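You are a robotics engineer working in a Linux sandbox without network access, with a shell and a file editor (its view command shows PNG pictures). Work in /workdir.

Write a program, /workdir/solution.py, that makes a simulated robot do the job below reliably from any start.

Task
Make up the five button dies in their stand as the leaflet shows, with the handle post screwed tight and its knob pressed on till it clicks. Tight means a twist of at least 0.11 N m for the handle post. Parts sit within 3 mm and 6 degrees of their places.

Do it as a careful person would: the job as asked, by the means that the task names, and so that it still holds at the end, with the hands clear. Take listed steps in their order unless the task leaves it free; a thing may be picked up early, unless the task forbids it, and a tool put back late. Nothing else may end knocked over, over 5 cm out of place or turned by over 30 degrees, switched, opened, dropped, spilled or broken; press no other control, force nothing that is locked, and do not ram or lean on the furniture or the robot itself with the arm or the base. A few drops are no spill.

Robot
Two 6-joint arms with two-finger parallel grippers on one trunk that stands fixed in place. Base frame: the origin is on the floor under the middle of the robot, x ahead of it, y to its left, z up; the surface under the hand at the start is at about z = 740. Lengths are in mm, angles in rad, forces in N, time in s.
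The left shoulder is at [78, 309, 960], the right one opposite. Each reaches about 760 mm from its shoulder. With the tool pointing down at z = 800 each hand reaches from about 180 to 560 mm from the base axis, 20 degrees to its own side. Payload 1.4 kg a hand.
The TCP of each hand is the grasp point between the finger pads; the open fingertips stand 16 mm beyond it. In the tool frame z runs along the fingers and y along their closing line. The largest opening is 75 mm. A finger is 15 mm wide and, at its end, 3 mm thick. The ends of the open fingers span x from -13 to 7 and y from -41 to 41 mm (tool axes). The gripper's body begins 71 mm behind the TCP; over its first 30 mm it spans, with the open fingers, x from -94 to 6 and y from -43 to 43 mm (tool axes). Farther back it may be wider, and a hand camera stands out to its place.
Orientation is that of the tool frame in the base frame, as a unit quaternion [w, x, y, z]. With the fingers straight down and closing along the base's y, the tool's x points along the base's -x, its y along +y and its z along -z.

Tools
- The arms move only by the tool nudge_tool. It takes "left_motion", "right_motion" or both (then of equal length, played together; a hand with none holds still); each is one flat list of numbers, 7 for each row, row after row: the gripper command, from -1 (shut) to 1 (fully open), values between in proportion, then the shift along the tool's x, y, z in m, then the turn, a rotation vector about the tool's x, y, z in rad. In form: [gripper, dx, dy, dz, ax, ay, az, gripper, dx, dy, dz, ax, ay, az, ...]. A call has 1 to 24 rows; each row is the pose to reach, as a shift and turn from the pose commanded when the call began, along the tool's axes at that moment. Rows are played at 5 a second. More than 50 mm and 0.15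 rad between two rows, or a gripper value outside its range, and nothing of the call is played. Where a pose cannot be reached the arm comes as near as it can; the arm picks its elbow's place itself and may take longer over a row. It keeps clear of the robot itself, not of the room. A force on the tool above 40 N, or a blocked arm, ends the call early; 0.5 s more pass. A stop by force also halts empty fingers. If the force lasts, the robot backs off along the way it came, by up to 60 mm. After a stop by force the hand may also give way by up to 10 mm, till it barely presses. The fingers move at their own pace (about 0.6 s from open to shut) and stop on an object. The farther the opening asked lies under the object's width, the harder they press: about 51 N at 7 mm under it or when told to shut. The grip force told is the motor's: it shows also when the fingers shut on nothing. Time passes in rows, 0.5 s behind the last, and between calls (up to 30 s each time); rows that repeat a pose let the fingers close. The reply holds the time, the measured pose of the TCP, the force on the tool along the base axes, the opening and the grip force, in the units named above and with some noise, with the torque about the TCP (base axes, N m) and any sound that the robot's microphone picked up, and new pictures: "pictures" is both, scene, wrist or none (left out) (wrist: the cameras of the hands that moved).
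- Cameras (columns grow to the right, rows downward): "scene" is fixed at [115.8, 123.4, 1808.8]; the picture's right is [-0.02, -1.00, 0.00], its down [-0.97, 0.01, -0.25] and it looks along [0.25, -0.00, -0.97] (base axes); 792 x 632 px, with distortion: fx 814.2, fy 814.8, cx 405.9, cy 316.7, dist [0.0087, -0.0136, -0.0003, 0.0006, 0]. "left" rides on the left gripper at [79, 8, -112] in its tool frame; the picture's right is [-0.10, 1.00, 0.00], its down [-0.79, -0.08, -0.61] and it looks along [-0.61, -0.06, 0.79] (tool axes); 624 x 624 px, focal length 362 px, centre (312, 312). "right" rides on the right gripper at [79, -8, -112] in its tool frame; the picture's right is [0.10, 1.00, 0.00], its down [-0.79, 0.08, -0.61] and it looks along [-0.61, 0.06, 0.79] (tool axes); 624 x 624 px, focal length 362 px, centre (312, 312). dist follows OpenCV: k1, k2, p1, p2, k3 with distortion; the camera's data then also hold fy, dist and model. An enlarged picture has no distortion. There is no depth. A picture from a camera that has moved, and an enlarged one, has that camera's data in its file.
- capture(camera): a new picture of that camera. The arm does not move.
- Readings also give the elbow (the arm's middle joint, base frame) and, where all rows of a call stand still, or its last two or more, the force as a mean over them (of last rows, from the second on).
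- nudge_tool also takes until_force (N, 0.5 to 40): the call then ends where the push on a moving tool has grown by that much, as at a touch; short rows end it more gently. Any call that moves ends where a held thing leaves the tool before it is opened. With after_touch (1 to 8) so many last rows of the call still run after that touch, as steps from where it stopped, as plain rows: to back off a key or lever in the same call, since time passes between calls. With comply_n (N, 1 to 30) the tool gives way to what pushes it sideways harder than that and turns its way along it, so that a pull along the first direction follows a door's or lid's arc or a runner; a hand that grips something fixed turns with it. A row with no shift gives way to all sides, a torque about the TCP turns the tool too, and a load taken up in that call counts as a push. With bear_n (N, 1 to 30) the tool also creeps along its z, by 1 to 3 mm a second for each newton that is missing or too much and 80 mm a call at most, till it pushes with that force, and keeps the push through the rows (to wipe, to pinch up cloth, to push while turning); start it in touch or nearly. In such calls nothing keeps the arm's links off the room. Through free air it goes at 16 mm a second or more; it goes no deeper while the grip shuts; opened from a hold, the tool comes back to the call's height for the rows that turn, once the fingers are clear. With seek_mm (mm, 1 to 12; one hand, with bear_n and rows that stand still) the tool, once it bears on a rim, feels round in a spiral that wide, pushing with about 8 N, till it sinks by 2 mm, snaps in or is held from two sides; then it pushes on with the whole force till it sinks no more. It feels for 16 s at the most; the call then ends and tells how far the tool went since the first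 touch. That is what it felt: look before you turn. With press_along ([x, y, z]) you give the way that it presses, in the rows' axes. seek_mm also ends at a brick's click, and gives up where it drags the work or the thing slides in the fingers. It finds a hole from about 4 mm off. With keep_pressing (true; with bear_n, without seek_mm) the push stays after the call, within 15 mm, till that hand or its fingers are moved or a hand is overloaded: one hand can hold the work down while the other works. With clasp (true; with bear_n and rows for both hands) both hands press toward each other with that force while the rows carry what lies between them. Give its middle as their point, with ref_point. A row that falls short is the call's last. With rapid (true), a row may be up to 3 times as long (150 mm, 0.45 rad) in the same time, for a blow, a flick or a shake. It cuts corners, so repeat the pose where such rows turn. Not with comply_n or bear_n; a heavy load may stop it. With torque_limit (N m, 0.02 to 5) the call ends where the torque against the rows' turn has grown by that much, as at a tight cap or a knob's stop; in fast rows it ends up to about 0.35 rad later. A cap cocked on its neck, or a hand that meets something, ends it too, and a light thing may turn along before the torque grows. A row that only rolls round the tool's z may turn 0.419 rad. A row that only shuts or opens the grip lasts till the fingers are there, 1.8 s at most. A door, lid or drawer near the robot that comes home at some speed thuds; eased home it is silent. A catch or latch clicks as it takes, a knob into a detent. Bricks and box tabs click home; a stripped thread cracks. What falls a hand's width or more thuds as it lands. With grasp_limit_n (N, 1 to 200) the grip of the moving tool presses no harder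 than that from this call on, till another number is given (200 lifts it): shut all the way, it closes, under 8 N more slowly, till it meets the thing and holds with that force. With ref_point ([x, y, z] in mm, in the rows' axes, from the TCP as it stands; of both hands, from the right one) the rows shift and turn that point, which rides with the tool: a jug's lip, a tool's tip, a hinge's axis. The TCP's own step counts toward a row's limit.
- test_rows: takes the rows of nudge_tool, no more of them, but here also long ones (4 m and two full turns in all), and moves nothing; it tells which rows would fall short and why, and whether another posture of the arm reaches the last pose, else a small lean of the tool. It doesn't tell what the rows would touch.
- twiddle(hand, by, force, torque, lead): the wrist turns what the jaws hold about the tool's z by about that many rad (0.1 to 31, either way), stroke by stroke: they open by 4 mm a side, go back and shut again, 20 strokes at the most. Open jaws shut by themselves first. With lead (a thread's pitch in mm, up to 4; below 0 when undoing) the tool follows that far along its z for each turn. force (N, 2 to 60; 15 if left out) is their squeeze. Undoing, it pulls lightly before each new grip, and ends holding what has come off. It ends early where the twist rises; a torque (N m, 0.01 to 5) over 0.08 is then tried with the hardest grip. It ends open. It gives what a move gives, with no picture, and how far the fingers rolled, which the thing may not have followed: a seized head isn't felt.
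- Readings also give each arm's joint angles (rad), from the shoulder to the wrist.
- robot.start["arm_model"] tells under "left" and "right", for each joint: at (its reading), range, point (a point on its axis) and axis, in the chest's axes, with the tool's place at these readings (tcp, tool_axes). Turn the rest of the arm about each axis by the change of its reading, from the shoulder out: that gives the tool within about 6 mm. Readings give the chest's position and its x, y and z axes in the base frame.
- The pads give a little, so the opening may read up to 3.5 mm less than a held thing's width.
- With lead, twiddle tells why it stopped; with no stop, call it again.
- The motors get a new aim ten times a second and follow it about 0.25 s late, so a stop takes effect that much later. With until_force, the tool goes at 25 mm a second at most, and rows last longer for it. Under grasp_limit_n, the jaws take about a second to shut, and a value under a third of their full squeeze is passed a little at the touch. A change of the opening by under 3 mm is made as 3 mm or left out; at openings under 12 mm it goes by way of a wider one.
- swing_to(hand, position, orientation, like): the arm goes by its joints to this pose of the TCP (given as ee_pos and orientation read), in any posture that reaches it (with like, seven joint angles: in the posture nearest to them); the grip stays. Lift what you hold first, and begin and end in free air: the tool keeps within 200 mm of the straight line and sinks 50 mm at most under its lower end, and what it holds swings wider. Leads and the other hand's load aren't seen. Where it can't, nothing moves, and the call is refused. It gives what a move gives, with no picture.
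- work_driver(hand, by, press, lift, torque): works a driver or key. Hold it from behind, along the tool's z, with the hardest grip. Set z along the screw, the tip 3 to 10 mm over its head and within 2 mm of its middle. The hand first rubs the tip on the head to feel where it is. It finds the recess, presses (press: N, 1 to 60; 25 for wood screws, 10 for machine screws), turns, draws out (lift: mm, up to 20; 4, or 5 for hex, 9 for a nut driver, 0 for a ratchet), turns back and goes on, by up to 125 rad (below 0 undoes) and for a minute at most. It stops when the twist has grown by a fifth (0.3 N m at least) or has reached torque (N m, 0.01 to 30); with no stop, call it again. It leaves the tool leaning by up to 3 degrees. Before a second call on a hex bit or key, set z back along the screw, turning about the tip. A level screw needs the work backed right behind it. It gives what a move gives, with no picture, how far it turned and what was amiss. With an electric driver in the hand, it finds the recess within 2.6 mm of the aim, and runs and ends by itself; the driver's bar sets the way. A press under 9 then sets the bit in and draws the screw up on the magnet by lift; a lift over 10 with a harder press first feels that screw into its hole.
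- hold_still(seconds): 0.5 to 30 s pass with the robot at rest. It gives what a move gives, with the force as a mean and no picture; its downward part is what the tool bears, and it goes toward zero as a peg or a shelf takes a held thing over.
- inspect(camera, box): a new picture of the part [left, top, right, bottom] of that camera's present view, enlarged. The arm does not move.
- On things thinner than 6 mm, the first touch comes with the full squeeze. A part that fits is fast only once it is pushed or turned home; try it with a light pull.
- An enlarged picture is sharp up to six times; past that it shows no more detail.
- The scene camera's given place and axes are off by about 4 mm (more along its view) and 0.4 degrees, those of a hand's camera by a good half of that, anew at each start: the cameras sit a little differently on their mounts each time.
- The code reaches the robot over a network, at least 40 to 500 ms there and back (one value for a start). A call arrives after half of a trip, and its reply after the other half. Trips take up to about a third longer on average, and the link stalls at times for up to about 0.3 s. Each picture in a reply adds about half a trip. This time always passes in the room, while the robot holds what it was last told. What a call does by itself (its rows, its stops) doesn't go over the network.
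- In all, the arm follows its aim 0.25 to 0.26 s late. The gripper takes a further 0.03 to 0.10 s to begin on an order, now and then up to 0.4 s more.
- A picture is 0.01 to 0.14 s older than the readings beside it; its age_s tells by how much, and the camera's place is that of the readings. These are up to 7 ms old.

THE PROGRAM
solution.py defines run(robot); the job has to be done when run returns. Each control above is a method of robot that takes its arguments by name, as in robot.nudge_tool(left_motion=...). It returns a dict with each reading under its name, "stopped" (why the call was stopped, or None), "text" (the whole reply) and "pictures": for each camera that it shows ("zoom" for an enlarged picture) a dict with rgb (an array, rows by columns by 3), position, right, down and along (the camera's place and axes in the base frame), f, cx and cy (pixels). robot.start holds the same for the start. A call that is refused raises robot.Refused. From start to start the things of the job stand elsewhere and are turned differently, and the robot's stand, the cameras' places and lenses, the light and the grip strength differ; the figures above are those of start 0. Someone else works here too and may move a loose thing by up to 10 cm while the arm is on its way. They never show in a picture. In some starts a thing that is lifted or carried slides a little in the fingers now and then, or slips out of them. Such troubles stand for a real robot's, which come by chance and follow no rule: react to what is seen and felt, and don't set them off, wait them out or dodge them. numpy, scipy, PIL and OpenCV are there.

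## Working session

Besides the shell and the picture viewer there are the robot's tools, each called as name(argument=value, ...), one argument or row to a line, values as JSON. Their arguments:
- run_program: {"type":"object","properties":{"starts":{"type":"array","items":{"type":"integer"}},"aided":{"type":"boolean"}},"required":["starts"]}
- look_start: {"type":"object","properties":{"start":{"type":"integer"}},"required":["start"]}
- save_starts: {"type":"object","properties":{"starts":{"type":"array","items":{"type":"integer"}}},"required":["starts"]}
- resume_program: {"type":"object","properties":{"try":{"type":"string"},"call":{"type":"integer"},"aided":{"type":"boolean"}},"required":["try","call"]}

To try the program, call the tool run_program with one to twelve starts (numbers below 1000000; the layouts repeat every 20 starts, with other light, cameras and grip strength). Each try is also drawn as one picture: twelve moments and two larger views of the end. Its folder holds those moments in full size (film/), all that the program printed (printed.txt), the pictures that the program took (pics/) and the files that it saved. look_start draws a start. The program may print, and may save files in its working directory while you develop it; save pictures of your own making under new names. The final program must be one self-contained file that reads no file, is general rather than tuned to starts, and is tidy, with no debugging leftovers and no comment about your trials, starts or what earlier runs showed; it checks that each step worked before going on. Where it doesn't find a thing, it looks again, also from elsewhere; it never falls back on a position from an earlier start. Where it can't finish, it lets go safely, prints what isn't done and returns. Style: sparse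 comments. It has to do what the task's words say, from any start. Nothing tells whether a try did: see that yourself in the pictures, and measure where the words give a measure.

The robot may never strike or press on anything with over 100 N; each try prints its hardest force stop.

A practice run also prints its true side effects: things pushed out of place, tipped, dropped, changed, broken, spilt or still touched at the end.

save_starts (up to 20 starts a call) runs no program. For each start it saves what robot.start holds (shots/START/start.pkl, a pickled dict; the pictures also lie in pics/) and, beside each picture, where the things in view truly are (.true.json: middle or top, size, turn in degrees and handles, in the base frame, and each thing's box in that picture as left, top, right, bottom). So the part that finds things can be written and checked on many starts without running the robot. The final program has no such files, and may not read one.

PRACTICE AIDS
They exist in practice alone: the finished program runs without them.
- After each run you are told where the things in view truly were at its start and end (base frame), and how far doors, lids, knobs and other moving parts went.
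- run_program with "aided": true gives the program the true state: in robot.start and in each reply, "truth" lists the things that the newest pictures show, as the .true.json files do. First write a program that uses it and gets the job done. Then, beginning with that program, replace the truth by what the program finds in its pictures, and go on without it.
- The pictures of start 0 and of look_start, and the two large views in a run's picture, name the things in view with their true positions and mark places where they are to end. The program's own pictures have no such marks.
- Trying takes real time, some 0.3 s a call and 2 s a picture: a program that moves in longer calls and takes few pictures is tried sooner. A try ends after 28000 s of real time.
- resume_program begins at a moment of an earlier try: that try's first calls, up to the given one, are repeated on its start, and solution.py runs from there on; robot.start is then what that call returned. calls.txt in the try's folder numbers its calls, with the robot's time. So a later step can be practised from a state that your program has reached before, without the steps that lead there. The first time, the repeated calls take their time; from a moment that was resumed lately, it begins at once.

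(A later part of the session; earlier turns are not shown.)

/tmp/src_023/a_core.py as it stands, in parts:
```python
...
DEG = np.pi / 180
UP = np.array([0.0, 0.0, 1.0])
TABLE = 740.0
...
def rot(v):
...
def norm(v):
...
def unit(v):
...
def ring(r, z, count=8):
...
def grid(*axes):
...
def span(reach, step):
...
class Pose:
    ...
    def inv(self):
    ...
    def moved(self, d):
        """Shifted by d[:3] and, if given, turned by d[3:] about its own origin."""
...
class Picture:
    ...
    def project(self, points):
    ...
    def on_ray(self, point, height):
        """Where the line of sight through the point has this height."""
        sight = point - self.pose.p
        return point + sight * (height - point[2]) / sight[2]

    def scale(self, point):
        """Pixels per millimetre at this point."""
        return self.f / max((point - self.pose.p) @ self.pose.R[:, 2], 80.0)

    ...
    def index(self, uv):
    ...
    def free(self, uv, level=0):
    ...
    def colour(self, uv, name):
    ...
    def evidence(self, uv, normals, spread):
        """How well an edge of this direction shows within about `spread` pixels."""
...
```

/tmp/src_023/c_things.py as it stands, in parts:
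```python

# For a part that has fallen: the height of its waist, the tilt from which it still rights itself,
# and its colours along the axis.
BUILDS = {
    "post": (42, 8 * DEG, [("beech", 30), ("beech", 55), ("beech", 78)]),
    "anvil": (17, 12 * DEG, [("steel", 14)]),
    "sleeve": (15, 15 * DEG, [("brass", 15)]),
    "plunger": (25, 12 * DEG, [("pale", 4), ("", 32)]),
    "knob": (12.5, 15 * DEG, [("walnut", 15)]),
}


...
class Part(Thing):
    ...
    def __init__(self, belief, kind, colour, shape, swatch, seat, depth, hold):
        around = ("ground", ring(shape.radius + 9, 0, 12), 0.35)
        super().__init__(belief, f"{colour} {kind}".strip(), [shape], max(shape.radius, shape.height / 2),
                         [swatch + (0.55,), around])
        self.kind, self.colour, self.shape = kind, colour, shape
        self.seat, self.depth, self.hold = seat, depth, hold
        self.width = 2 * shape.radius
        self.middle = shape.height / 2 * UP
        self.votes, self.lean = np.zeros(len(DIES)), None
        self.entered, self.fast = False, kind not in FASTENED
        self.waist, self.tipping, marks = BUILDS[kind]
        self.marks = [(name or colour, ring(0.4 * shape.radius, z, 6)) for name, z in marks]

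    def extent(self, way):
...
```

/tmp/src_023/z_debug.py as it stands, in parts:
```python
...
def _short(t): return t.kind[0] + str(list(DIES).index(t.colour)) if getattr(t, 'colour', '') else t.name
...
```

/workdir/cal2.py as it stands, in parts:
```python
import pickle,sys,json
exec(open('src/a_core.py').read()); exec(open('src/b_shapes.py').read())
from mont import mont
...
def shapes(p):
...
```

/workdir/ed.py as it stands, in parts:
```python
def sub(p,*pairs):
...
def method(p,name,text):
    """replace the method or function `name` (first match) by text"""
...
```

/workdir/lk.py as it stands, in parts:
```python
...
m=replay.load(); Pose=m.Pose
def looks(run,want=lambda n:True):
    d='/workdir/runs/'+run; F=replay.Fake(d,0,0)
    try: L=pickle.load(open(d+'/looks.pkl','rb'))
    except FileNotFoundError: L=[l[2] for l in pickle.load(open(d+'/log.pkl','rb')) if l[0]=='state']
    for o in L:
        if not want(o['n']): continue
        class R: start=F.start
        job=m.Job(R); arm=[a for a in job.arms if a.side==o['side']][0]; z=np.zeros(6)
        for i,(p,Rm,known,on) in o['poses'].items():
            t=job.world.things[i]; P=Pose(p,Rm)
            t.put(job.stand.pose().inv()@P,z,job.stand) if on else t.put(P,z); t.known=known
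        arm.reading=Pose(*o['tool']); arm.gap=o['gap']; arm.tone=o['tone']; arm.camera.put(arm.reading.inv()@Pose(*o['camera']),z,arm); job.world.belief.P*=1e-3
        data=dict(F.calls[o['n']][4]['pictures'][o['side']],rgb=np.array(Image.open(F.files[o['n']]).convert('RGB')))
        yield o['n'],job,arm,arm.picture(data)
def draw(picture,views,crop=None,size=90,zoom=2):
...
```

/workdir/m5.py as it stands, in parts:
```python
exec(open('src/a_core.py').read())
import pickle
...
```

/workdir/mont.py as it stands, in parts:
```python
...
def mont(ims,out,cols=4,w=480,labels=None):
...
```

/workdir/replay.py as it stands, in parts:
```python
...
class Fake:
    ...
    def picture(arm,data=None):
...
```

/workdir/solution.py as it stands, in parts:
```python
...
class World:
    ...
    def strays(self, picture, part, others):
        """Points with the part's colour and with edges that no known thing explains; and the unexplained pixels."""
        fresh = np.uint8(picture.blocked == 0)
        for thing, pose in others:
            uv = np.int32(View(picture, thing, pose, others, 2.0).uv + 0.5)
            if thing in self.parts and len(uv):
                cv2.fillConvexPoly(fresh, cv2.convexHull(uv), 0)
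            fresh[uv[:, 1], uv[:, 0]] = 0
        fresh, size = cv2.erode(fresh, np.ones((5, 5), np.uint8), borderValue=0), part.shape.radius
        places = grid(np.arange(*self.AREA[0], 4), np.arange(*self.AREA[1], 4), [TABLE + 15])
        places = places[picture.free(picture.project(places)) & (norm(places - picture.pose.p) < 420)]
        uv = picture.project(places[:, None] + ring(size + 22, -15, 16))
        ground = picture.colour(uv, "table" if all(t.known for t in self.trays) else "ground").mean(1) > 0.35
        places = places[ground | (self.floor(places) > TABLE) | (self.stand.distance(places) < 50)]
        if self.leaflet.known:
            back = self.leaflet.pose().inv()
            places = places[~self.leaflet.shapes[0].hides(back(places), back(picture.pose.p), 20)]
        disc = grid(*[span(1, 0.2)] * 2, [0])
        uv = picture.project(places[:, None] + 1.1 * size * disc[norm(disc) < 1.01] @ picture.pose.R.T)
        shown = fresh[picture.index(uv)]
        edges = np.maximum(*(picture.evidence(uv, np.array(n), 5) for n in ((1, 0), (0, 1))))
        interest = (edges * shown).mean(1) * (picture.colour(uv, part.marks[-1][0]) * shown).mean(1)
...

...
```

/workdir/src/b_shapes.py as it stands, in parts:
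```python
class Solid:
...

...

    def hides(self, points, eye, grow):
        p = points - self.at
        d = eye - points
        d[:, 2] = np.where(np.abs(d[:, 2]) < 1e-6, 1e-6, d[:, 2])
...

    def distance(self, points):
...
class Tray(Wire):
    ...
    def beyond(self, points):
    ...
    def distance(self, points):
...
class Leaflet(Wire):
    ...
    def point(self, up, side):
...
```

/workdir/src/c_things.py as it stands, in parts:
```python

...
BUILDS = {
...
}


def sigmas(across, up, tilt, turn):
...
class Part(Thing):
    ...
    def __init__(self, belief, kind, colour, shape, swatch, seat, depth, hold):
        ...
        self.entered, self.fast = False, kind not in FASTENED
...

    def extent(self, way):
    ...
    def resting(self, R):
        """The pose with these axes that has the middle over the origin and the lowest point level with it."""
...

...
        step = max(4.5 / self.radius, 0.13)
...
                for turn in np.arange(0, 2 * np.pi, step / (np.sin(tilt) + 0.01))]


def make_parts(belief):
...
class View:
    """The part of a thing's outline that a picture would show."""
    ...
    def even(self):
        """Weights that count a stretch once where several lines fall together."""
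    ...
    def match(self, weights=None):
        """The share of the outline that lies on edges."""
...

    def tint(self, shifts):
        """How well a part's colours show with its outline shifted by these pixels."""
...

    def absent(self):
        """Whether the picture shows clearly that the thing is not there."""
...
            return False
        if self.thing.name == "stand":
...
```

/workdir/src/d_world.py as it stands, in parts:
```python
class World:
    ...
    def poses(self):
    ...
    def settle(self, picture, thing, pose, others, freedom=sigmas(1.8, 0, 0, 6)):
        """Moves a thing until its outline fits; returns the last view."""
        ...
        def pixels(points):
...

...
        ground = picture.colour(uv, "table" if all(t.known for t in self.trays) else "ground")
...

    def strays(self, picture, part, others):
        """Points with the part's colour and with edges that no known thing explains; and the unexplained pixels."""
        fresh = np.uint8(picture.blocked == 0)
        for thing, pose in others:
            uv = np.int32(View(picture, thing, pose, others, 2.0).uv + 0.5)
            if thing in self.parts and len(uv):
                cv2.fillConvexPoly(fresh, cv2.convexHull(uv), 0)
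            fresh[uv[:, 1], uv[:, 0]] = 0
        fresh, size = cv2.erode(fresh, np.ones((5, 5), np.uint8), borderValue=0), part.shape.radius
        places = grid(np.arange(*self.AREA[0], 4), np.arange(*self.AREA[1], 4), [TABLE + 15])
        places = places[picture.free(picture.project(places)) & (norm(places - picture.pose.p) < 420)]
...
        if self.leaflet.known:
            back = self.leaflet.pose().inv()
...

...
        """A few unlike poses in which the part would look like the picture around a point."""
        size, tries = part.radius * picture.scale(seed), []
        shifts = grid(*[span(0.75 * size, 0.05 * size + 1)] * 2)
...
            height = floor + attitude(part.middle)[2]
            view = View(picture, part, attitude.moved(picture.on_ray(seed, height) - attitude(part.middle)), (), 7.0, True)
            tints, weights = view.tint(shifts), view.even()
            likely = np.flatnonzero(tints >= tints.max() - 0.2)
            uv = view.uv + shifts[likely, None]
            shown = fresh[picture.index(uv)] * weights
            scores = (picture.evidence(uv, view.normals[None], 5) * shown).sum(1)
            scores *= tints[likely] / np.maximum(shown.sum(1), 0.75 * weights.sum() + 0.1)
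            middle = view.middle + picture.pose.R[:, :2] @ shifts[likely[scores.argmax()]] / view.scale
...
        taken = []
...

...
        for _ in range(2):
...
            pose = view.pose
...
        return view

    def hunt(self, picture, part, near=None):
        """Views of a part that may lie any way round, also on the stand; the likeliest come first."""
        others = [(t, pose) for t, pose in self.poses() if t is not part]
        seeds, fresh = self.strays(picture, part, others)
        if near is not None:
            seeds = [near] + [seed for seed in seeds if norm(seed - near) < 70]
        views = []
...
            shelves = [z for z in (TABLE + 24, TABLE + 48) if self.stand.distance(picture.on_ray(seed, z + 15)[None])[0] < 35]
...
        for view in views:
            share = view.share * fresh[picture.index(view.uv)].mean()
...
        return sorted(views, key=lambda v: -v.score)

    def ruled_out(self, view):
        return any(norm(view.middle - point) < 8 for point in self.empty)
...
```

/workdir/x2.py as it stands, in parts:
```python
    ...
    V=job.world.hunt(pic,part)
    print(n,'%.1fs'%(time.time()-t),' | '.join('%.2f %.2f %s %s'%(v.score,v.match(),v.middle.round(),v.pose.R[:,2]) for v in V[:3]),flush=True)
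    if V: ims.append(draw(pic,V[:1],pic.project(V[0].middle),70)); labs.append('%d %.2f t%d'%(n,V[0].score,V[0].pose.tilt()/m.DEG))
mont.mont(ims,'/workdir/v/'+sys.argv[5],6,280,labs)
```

View /workdir/v/a.jpg

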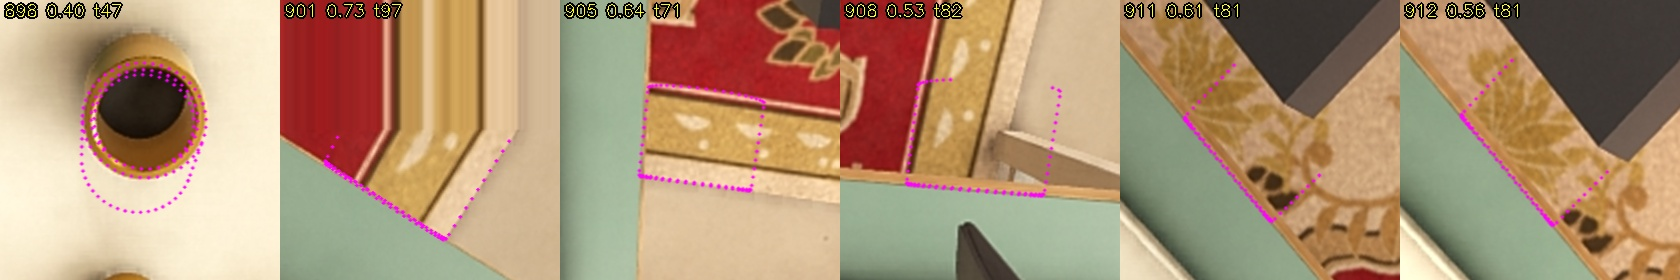

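```bash
cd /workdir && cp -r src /tmp/src_023 && cat > /tmp/p1.py <<'EOF'
from ed import *
sub('b_shapes.py','''    def hides(self, points, eye, grow):
        p = points - self.at
''','''    def skin(self, spacing):
        """Points all over the surface, and the normals there."""
        points, normals = [], []
        for a, b, face in zip(self.profile[:, :2], self.profile[1:, :2], self.faces):
            count = int(norm(b - a) / spacing + 0.7)
            points += [ring(*a + (b - a) * (i + 0.5) / count, 12) for i in range(count)]
            normals += [ring(*face, 12)] * count
        return np.concatenate(points), np.concatenate(normals)

    def hides(self, points, eye, grow):
        p = points - self.at
''')
sub('c_things.py','''# For a part that has fallen: the height of its waist, the tilt from which it still rights itself,
# and its colours along the axis.
BUILDS = {
    "post": (42, 8 * DEG, [("beech", 30), ("beech", 55), ("beech", 78)]),
    "anvil": (17, 12 * DEG, [("steel", 14)]),
    "sleeve": (15, 15 * DEG, [("brass", 15)]),
    "plunger": (25, 12 * DEG, [("pale", 4), ("", 32)]),
    "knob": (12.5, 15 * DEG, [("walnut", 15)]),
}
''','''# For a part that has fallen: the height of its waist, the tilt (degrees) from which it still rights
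# itself, the tilts at which it rests on a flat top, and its colours between two heights.
BUILDS = {
    "post": (42, 8, (0, 90), [("beech", 16, 55), ("beech", 55, 88)]),
    "anvil": (17, 12, (0, 90, 180), [("steel", 0, 28)]),
    "sleeve": (15, 15, (0, 90), [("brass", 0, 30)]),
    "plunger": (25, 12, (0, 84, 180), [("steel", 0, 19), ("", 20, 37)]),
    "knob": (12.5, 15, (0, 180), [("walnut", 0, 30)]),
}
''','''        self.waist, self.tipping, marks = BUILDS[kind]
        self.marks = [(name or colour, ring(0.4 * shape.radius, z, 6)) for name, z in marks]
''','''        self.waist, tipping, poises, marks = BUILDS[kind]
        self.tipping, self.poises = tipping * DEG, np.multiply(poises, DEG)
        self.marks = [(name or colour, low, high) for name, low, high in marks]
        self.skin, self.normals = shape.skin(7)
''')
method('c_things.py','attitudes','''
    def attitudes(self, tilt=None):
        """The ways to rest at this tilt, or at any."""
        step = max(4.5 / self.radius, 0.13)
        tilts = np.linspace(0, np.pi, 2 * int(1.4 / step) + 1) if tilt is None else [tilt]
        return [self.resting(rot(turn * UP) @ rot([0, tilt, 0])) for tilt in tilts if self.kind != "sleeve" or tilt < 1.6
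                for turn in np.arange(0, 2 * np.pi, step / (np.sin(tilt) + 0.01))]
''')
method('c_things.py','tint','''
    def tint(self, shifts):
        """How well a part's colours show with its outline shifted by these pixels."""
        part, eye, shares = self.thing, self.pose.inv()(self.picture.pose.p), []
        points = part.skin[(unit(eye - part.skin) * part.normals).sum(1) > 0.35]
        points = points[~part.shape.hides(points, eye, -0.35)]
        for name, low, high in part.marks:
            uv = self.picture.project(self.pose(points[(low <= points[:, 2]) & (points[:, 2] <= high)]))
            uv = uv[self.picture.free(uv)]
            if len(uv) > 3:
                shares.append(self.picture.colour(uv + shifts[:, None], name).mean(1))
        return np.minimum(1, 0.3 + np.min(shares, 0) + 0.2 * np.mean(shares, 0)) if shares else np.full(len(shifts), 0.3)
''')
method('c_things.py','absent','''
    def absent(self):
        """Whether the picture shows clearly that the thing is not there."""
        if self.scale < 0.9 or unit(self.picture.pose.p - self.middle)[2] < 0.45:
            return False
        if self.thing.name == "stand":
            return self.share > 0.15 and self.match() < 0.45
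        return self.share > 0.5 and self.match() < 0.3
''')
sub('d_world.py','''        uv = picture.project(places[:, None] + ring(size + 22, -15, 16))
        ground = picture.colour(uv, "table" if all(t.known for t in self.trays) else "ground").mean(1) > 0.35
        places = places[ground | (self.floor(places) > TABLE) | (self.stand.distance(places) < 50)]
''','''        places = places[self.on_table(picture, places, size + 22)]
''','''    def strays(self, picture, part, others):
''','''    def on_table(self, picture, places, reach):
        """Whether the picture shows mostly the table, a tray or the stand around each place."""
        around = (places[:, None] * (1, 1, 0) + ring(reach, TABLE, 16)).reshape(-1, 3)
        uv = picture.project(around)
        ground = picture.colour(uv, "table" if all(t.known for t in self.trays) else "ground")
        ground[(self.floor(around) > TABLE) | (self.stand.distance(around) < 15)] = 1
        shown = (picture.blocked[picture.index(uv)] != 1).reshape(-1, 16)
        return (ground.reshape(-1, 16) * shown).sum(1) > 0.6 * shown.sum(1)

    def strays(self, picture, part, others):
''')
method('d_world.py','guesses','''
    def guesses(self, picture, part, seed, fresh, floor, tilt):
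        """A few unlike poses in which the part would look like the picture around a point."""
        size, tries = part.radius * picture.scale(seed), []
        shifts = grid(*[span(0.75 * size, 0.05 * size + 1)] * 2)
        for attitude in part.attitudes(tilt):
            height = floor + attitude(part.middle)[2]
            view = View(picture, part, attitude.moved(picture.on_ray(seed, height) - attitude(part.middle)), (), 7.0, True)
            tints, weights = view.tint(shifts), view.even()
            likely = np.flatnonzero(tints >= tints.max() - 0.2)
            uv = view.uv + shifts[likely, None]
            shown = fresh[picture.index(uv)] * weights
            scores = (picture.evidence(uv, view.normals[None], 5) * shown).sum(1)
            scores *= tints[likely] / np.maximum(shown.sum(1), 0.75 * weights.sum() + 0.1)
            middle = view.middle + picture.pose.R[:, :2] @ shifts[likely[scores.argmax()]] / view.scale
            tries.append((scores.max(), view.pose.moved(picture.on_ray(middle, height) - view.middle)))
        taken = []
        for _, pose in sorted(tries, key=lambda t: -t[0]):
            if len(taken) < (6 if tilt is None else 3) and all(p.R[:, 2] @ pose.R[:, 2] < 0.88 for p in taken):
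                taken.append(pose)
        return taken

    def rest(self, picture, part, pose, others, raised, askew):
        """Fits a guess; the view is worth less if it has the part off the floor or askew, and needs a prop then."""
        loose = raised or askew
        for _ in range(2):
            if not loose:
                middle = pose(part.middle)
                height = self.floor(middle[None])[0] + part.resting(pose.R)(part.middle)[2]
                pose = pose.moved(picture.on_ray(middle, height) - middle)
            view = self.settle(picture, part, pose, others, sigmas(1.8, 0.5 * loose, 4 * askew, 4))
            pose = view.pose
        skin = pose(part.skin)
        room = min(thing.distance(skin).min() for thing, _ in others)
        sound = room > -5 and (skin[:, 2] - self.floor(skin)).min() > -5
        propped = not loose or room < 4 or part.kind == "knob"
        view.score = (1 - 0.04 * loose - 0.08 * askew) * (1 if sound and propped else 0.7)
        view.spread = sigmas(4, 2.5 if loose else 0.3, 4 if askew else 0.5, 4)
        return view
''')
method('d_world.py','hunt','''
    def hunt(self, picture, part, near=None):
        """Views of a part that may lie any way round, also on the stand; the likeliest come first."""
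        others = [(t, pose) for t, pose in self.poses() if t is not part]
        seeds, fresh = self.strays(picture, part, others)
        if near is not None:
            seeds = [near] + [seed for seed in seeds if norm(seed - near) < 70]
        views = []
        for seed in seeds:
            shelves = [z for z in (TABLE + 24, TABLE + 48) if self.stand.distance(picture.on_ray(seed, z + 15)[None])[0] < 35]
            for floor, tilt in product([self.floor(seed[None])[0]] + shelves, [*part.poises, None]):
                views += [self.rest(picture, part, pose, others, floor in shelves, tilt is None)
                          for pose in self.guesses(picture, part, seed, fresh, floor, tilt)]
        views = [v for v in views if v.usable and not self.ruled_out(v)
                 and self.on_table(picture, v.middle[None], part.shape.radius + 22)[0]]
        for view in views:
            share = view.share * fresh[picture.index(view.uv)].mean()
            view.score *= view.match(view.even()) * min(1, 0.15 + 1.2 * share) * view.tint(np.zeros((1, 2)))[0]
        return sorted(views, key=lambda v: -v.score)
''')
EOF
PYTHONPATH=/workdir python3 /tmp/p1.py && cat replay.py | head -30 && sed -i 's/for v in V\[:3\]),flush=True)/for v in V[:3]),flush=True)/' x2.py && python3 x2.py 023_start8 s1 896 912 a.jpg
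```

```text
"""replay(run, n): job state just before the look of call n, by replaying logged replies from the nearest checkpoint"""
import os; os.environ['OPENBLAS_NUM_THREADS']='1'
import glob,pickle,sys,numpy as np,build
from PIL import Image
def load(cwd='/workdir/v/rp'):
    os.makedirs(cwd,exist_ok=True); os.chdir(cwd)
    import types; m=types.ModuleType('sol'); sys.modules['sol']=m
    exec(compile(build.source(True)+'\nCONFIG={}\n'+open('/workdir/src/z_debug.py').read(),'sol','exec'),m.__dict__); return m
class Stop(BaseException): pass
class Fake:
    class Refused(Exception): pass
    def __init__(s,run,n,stop):
        s.dir=run; s.n=n; s.stop=stop
        s.calls={l[1]:l for l in pickle.load(open(run+'/log.pkl','rb')) if l[0]=='call'}
        s.start=None
        files=sorted(glob.glob(run+'/pics/*.png'),key=lambda f:int(os.path.basename(f).split('_')[0]))
        ns=[n for n in sorted(s.calls) if s.calls[n][4]['pictures']]
        s.files=dict(zip(ns[::-1],files[::-1]))
        if os.path.exists(run+'/start.pkl'): s.start=pickle.load(open(run+'/start.pkl','rb'))
    def __getattr__(s,k):
        def f(**a):
            s.n+=1
            if s.n>s.stop or s.n not in s.calls: raise Stop
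            l=s.calls[s.n]; r=dict(l[4]); r['pictures']={}
            if bool(a.get('pictures'))!=bool(l[3].get('pictures')) or k!=l[2]: print('DIVERGED at',s.n,k,l[2])
            for c,d in l[4]['pictures'].items():
                r['pictures'][c]=dict(d,rgb=np.array(Image.open(s.files[s.n]).convert('RGB')))
            return r
        return f
def replay(m,run,n,hook=None):
898 2.9s 0.78 0.78 [309. 461. 759.] [0. 0. 1.] | 0.48 0.78 [310. 461. 758.] [0.   0.01 1.  ] | 0.37 0.34 [307. 460. 765.] [0.15 0.99 0.  ]
901 3.2s 0.79 0.79 [309. 461. 759.] [0. 0. 1.] | 0.48 0.78 [309. 461. 759.] [0. 0. 1.] | 0.35 0.35 [307. 460. 765.] [0.13 0.99 0.  ]
905 4.2s 0.82 0.81 [309. 461. 759.] [0. 0. 1.] | 0.51 0.80 [309. 461. 759.] [0. 0. 1.] | 0.38 0.34 [305. 456. 765.] [-0.79 -0.62  0.  ]
908 3.5s 0.80 0.80 [308. 461. 759.] [0. 0. 1.] | 0.80 0.80 [308. 461. 759.] [0. 0. 1.] | 0.51 0.82 [308. 461. 759.] [ 0.02 -0.01  1.  ]
911 3.6s 0.77 0.77 [310. 460. 759.] [0. 0. 1.] | 0.77 0.77 [310. 460. 759.] [0. 0. 1.] | 0.51 0.46 [304. 459. 765.] [0.99 0.16 0.  ]
912 3.3s 0.78 0.78 [310. 460. 759.] [0. 0. 1.] | 0.78 0.78 [310. 460. 759.] [0. 0. 1.] | 0.69 0.68 [310. 459. 759.] [0. 0. 1.]
```

```bash
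cd /workdir && for r in 1 2 4 6 7 8 10 15; do echo "== $r"; grep -E "SLIP|TRACED" runs/023_start$r/notes.txt | awk '{k=$2 $3 $4; if (c[k]++<3) print}' | sed -E 's/\] \[[^]]*\]$/]/; s/\.[0-9]+//g; s/ +/ /g; s/ True| False//; s/TRACED/T/; s/SLIP/S/' | tr '\n' ';' | cut -c1-1300; echo; done
```

```text
== 1
 34 S post [ 446 -182 740. ]; 46 T post [ 511 -257 754] 90; 73 T post [ 432 -105 752] 91; 101 T post [ 322. -112 740] 0; 216 S black anvil [412 53 740. ]; 259 T black anvil [424 81 776] 2; 298 S blue anvil [ 328 -172 740. ]; 310 T blue anvil [ 333 -184 767] 102; 375 T blue anvil [ 381 -379 771] 179; 424 T blue anvil [ 337 -394 760] 89; 627 S red sleeve [433 -59 740. ]; 639 T red sleeve [ 452 -107 739] 18; 653 T red sleeve [452 -99 741] 24; 734 S black plunger [430 240 740. ]; 761 T black plunger [432 249 746] 20; 794 S blue plunger [ 294 -157 740. ]; 807 T blue plunger [ 322 -101 757] 80; 835 T blue plunger [ 371 -104 755] 81;

== 2
 208 S red anvil [331 354 740. ]; 232 T red anvil [338 348 739] 0; 297 S black sleeve [401 150 740. ]; 312 T black sleeve [400 87 752 ] 51; 355 T black sleeve [400 104 744] 22; 473 S blue sleeve [236 443 740. ]; 488 T blue sleeve [244 446 745] 14; 534 S red sleeve [365 -26 740. ]; 550 T red sleeve [379 -15 756] 89; 587 T red sleeve [ 366 -231 743] 0; 642 S green sleeve [330 309 740. ]; 654 T green sleeve [347 352 741] 5;

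== 4
 175 S blue anvil [320 8 740. ]; 198 T blue anvil [313 -75 755] 91; 230 T blue anvil [321 -46 748] 82; 272 T blue anvil [302 477 743] 2;1366 T green anvil [ 599 -136 752] 84;1394 T green anvil [ 598 -139 754] 85;1422 T green anvil [ 599 -140 754 ] 85;2217 T black sleeve [263 -31 757 ] 89;2248 T black sleeve [393 341 766] 89;2274 T black sleeve [290 324 765] 89;2576 S blue sleeve [285 265 740. ];2605 T blue sleeve [391 323 762] 89;2647 T blue sleeve [166 415 760] 83;2696 T blue sleeve [166 376 760] 85;2835 T red sleeve [165 371 757] 84;2861 T red sleeve [164 423 757 ] 80;2900 T red sleeve [164 472 757] 82;3769 T yellow plunger [ 608 -280 750] 81;3797 T yellow plunger [ 441 -123 753] 81;3865 T yellow plunger [ 392 -109 751] 61;3907 S yellow plunger [367 -61 740. ];

== 6
 35 S post [340 2 740. ]; 51 T post [375 -28 754 ] 92; 79 T post [321 500 743] 0; 195 S black anvil [476 201 740. ]; 208 T black anvil [571 264 758] 90; 246 T black anvil [303 -3 758] 91; 290 T black anvil [287 153 737] 12; 324 S blue anvil [441 -45 740. ]; 337 T blue anvil [466 -31 758] 86; 369 T blue anvil [368 -37 751 ] 84; 397 T blue anvil [368 -37 751] 83; 579 S black sleeve [271 -3 740. ]; 744 T black sleeve [170. 434 759] 82; 764 T black sleeve [169 426 762] 83; 784 T black sleeve [169 428 762] 81;1138 S green sleeve [378 258 740. ];1150 T green sleeve [378 241 753 ] 86;1177 T green sleeve [393 378 746] 15;1243 S blue plunger [446 -99 740. ];1729 S knob [ 286 -105 740. ];1742 T knob [ 288 -116 743] 4;

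== 7
 118 S post [ 474 -145 740. ]; 130 T post [ 461 -142 758] 81; 161 T post [350. 177 740] 0; 352 S red anvil [452 312 740. ]; 386 T red anvil [458 316 743] 13; 440 S yellow anvil [315 295 740. ]; 516 T yellow anvil [277 202 748] 87; 567 T yellow anvil [379. 365 746] 3; 649 S red sleeve [392 -86 740. ]; 661 T red sleeve [378 -70 759] 87; 745 T red sleeve [ 376 -249 741] 21; 768 T red sleeve [ 375 -243 743] 16; 880 S yellow sleeve [359 -84 740. ]; 908 T yellow sleeve [ 334 -264 755] 89; 935 T yellow sleeve [ 404 -170 756] 88; 963 T yellow sleeve [ 350 -230 739] 1;1017 S blue plunger [ 375 -150 740. ];

== 8
 46 S post [285 36 740. ]; 546 S red anvil [432 273 740. ]; 593 T red anvil [424 324 743] 8; 601 S red anvil [422 172 740. ]; 623 T red anvil [424 203 764] 0; 688 S black sleeve [309 18 740. ]; 743 T black sleeve [315 9 746] 21; 806 T black sleeve [310 7 743 ] 18; 852 T black sleeve [307 13 745] 17; 893 S blue sleeve [314 444 740. ]; 911 T blue sleeve [183 467 760] 71; 924 T blue sleeve [173 440 755] 79; 962 T blue sleeve [316 476 747] 19;1034 S green sleeve [403 420 740. ];1049 T green sleeve [403 426 748] 12;1195 S yellow plunger [ 466 -171 740. ];1207 T yellow plunger [450 -42 757] 90;1244 T yellow plunger [333 -72 753] 61;1253 S yellow plunger [337 -72 740. ];1266 T yellow plunger [342 -82 756] 82;

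== 10
 36 S post [363 -9 740. ]; 48 T post [365 -38 769] 99; 82 T post [289 29 752] 82; 152 T post [319 43 741] 0; 330 S green anvil [488 111 740. ]; 379 T green anvil [466 76 819] 162; 807 S yellow anvil [416 259 740. ]; 819 T yellow anvil [414 320 768] 158; 835 T yellow anvil [412 322 769] 148; 865 T yellow anvil [377. 380 751] 89;1237 S red sleeve [273 -6 740. ];1263 T red sleeve [280 -1 743] 18;1301 S black plunger [450 285 740. ];1344 T black plunger [447 278 739] 1;1399 S red plunger [405 433 740. ];1416 T red plunger [314 348 758] 81;1442 T red plunger [321 526 756] 81;

== 15
 187 S blue anvil [316 -77 740. ]; 200 T blue anvil [325 -93 761] 90; 230 T blue anvil [ 335 -197 774] 164; 261 T blue anvil [ 402 -108 756] 74; 292 S blue anvil [314 26 740. ]; 429 S red anvil [299 460 740. ]; 450 T red anvil [306 458 741] 18; 611 S green sleeve [334 444 740. ]; 623 T green sleeve [336 452 746] 19; 656 S yellow sleeve [278 20 740. ]; 672 T yellow sleeve [248 -68 757] 88; 700 T yellow sleeve [ 337 -200 744] 0; 735 S black plunger [308 258 740. ]; 747 T black plunger [456 428 757] 81;1089 S red plunger [273 376 740. ];1100 T red plunger [274 385 746] 43;
```

```bash
cd /workdir && sed -i 's/(0, 84, 180)/(0, 81, 180)/' src/c_things.py && cat > x3.py <<'EOF'
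"""offline hunts at the last look before each TRACED, and after slips that were not traced soon"""
from lk import *
import time,sys,mont,re
np.set_printoptions(suppress=True,precision=2,linewidth=200)
ims=[];labs=[]
for run in sys.argv[2:]:
    run=run.replace('_','_start'); L=open('/workdir/runs/'+run+'/notes.txt').read().splitlines()
    ns=[int(l.split()[0]) for l in L if re.match(r' *\d+ look (left|right)',l)]
    ev=[(int(a),b,c) for a,b,c in (re.match(r' *(\d+) (SLIP|TRACED) ([a-z ]+?) \[',l).groups() for l in L if re.match(r' *\d+ (SLIP|TRACED)',l))]
    cases={};cnt={}
    for n,k,name in ev:
        cnt[k,name]=cnt.get((k,name),0)+1
        if cnt[k,name]>3: continue
        if k=='TRACED': cases[max(x for x in ns if x<=n)]=name
        elif not any(k2=='TRACED' and n2>n and n2<n+25 and nm==name for n2,k2,nm in ev): cases[min(x for x in ns if x>n)]=name
    for n,job,arm,pic in looks(run,lambda n:n in cases):
        part=[p for p in job.world.parts if p.name==cases[n]][0]; t=time.time()
        V=job.world.hunt(pic,part)
        if V:
            alt=[v for v in V if abs(v.pose.R[:,2]@V[0].pose.R[:,2])<.9 or (v.pose.R[:,2]@V[0].pose.R[:,2]<0 and part.kind!='sleeve')]
            ims.append(draw(pic,V[:1],pic.project(V[0].middle),60)); labs.append('%s:%d %s %.2f t%d z%d|%s'%(run.split('t')[-1],n,m._short(part),V[0].score,V[0].pose.tilt()/m.DEG+.5,V[0].middle[2]-740,'%.2f t%d'%(alt[0].score,alt[0].pose.tilt()/m.DEG) if alt else ''))
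        else: ims.append(cv2.resize(pic.rgb[:,:,::-1].astype(np.uint8),(240,240))); labs.append('%s:%d %s none'%(run.split('t')[-1],n,m._short(part)))
mont.mont(ims,'/workdir/v/'+sys.argv[1],8,250,labs)
EOF
cat mont.py; (time python3 x3.py a.jpg 023_1 023_2 023_6 023_7) & (time python3 x3.py b.jpg 023_4 023_8 023_10 023_15); wait
```

```text
import cv2,sys,numpy as np,os
def mont(ims,out,cols=4,w=480,labels=None):
    T=[]
    for i,im in enumerate(ims):
        lab=labels[i] if labels else ''
        if isinstance(im,str): lab=lab or os.path.basename(im); im=cv2.imread(im)
        s=w/max(im.shape[:2]); im=cv2.resize(im,None,fx=s,fy=s,interpolation=cv2.INTER_AREA if s<1 else cv2.INTER_CUBIC)
        c=np.zeros((w,w,3),np.uint8); c[:im.shape[0],:im.shape[1]]=im[:w,:w]
        cv2.putText(c,str(lab),(4,16),0,.55,(0,0,0),3);cv2.putText(c,str(lab),(4,16),0,.55,(0,255,255),1); T.append(c)
    while len(T)%cols: T.append(np.zeros((w,w,3),np.uint8))
    cv2.imwrite(out,np.vstack([np.hstack(T[i:i+cols]) for i in range(0,len(T),cols)]))
if __name__=='__main__': mont(sys.argv[4:],sys.argv[1],int(sys.argv[2]),int(sys.argv[3]))
real	4m41.924s
user	4m23.445s
sys	0m1.459s

real	5m10.551s
user	4m53.301s
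sys	0m1.456s
```

View /workdir/v/a.jpg

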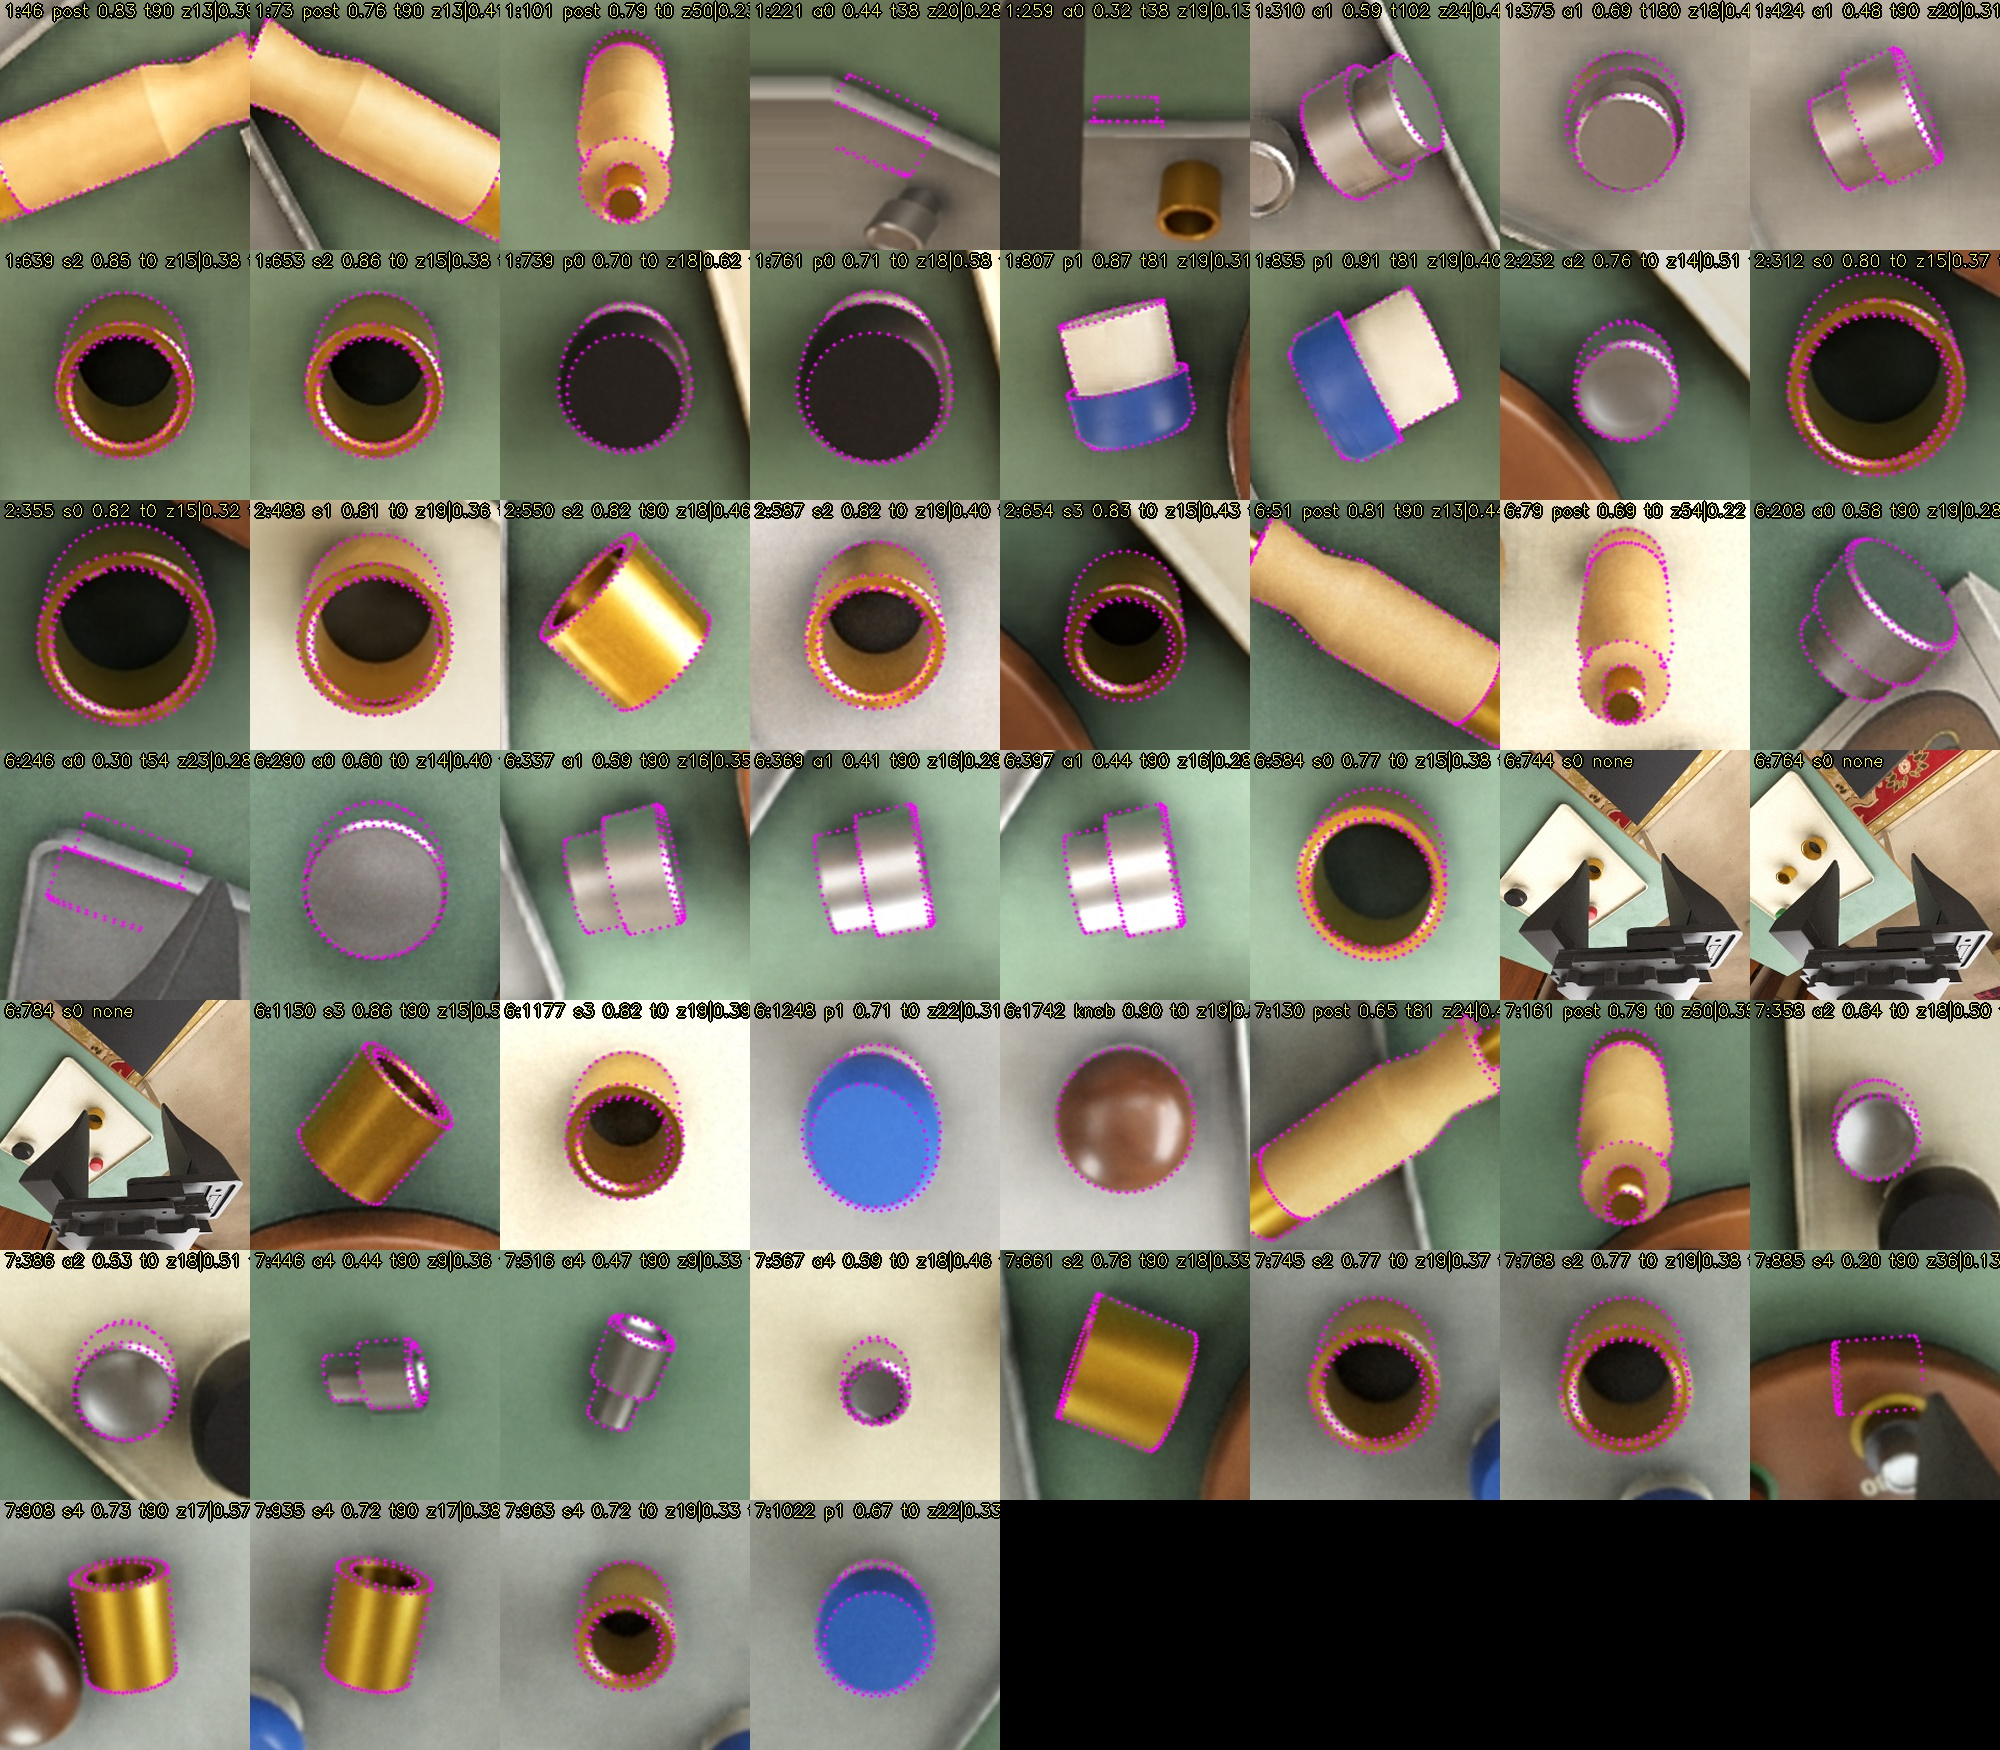

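View /workdir/v/b.jpg

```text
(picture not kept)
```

```bash
cd /workdir && cat > /tmp/p2.py <<'EOF'
from ed import *
sub('c_things.py','[("steel", 0, 19), ("", 20, 37)]','[("ground", 0, 19), ("", 20, 37)]')
sub('a_core.py','''    def scale(self, point):
''','''    def floor_plan(self, height):
        """For each pixel, the point at this height that it shows."""
        rays = (grid(np.arange(self.h), np.arange(self.w), [1])[:, [1, 0, 2]] - (*self.centre, 0)) / (*self.focal, 1)
        return self.on_ray(self.pose(rays), height)

    def scale(self, point):
''','''        return point + sight * (height - point[2]) / sight[2]
''','''        return point + sight * (height - point[..., 2:]) / sight[..., 2:]
''')
sub('d_world.py','''        fresh = np.uint8(picture.blocked == 0)
        for thing, pose in others:
            uv = np.int32(View(picture, thing, pose, others, 2.0).uv + 0.5)
            if thing in self.parts and len(uv):
                cv2.fillConvexPoly(fresh, cv2.convexHull(uv), 0)
            fresh[uv[:, 1], uv[:, 0]] = 0
''','''        fresh, plan = np.uint8(picture.blocked == 0), picture.floor_plan(TABLE + 7)
        for thing, pose in others:
            uv = np.int32(View(picture, thing, pose, others, 2.0).uv + 0.5)
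            if thing in self.parts and len(uv):
                cv2.fillConvexPoly(fresh, cv2.convexHull(uv), 0)
            if thing in self.trays:
                fresh.flat[np.abs(thing.shapes[0].beyond(pose.inv()(plan)) + 3) < 5] = 0
            fresh[uv[:, 1], uv[:, 0]] = 0
''','all(t.known for t in self.trays) else "ground"','all(t.placed for t in self.trays) else "ground"',
'''            share = view.share * fresh[picture.index(view.uv)].mean()
            view.score *= view.match(view.even()) * min(1, 0.15 + 1.2 * share) * view.tint(np.zeros((1, 2)))[0]
''','''            unexplained = fresh[picture.index(view.uv)]
            view.score *= view.match(view.even() * (unexplained + 0.01)) * view.tint(np.zeros((1, 2)))[0]
            view.score *= min(1, 0.15 + 1.2 * view.share * unexplained.mean())
''')
EOF
PYTHONPATH=/workdir python3 /tmp/p2.py && sed -i 's/        if cnt\[k,name\]>3: continue/        if cnt[k,name]>3 or not re.search(os.environ.get("ONLY","."),name): continue/; s/import time,sys,mont,re/import time,sys,mont,re,os/' x3.py && export ONLY='anvil|black plunger|post' && (time python3 x3.py a.jpg 023_1 023_2 023_6 023_7) 2>&1 | grep -v '^$' | tail -3 & export ONLY='anvil|black plunger|blue sleeve'; sleep 3; (cd /workdir; time python3 x3.py b.jpg 023_4 023_8 023_10 023_15) 2>&1 | tail -3; wait; cd /workdir; python3 -c "
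import cv2,numpy as np
cv2.imwrite('v/c.jpg',cv2.resize(np.vstack([cv2.imread('v/a.jpg'),cv2.imread('v/b.jpg')]),None,fx=.85,fy=.85,interpolation=cv2.INTER_AREA))"
```

```text
real	2m13.473s
user	2m8.145s
sys	0m0.888s
real	3m28.385s
user	3m20.400s
sys	0m1.007s
```

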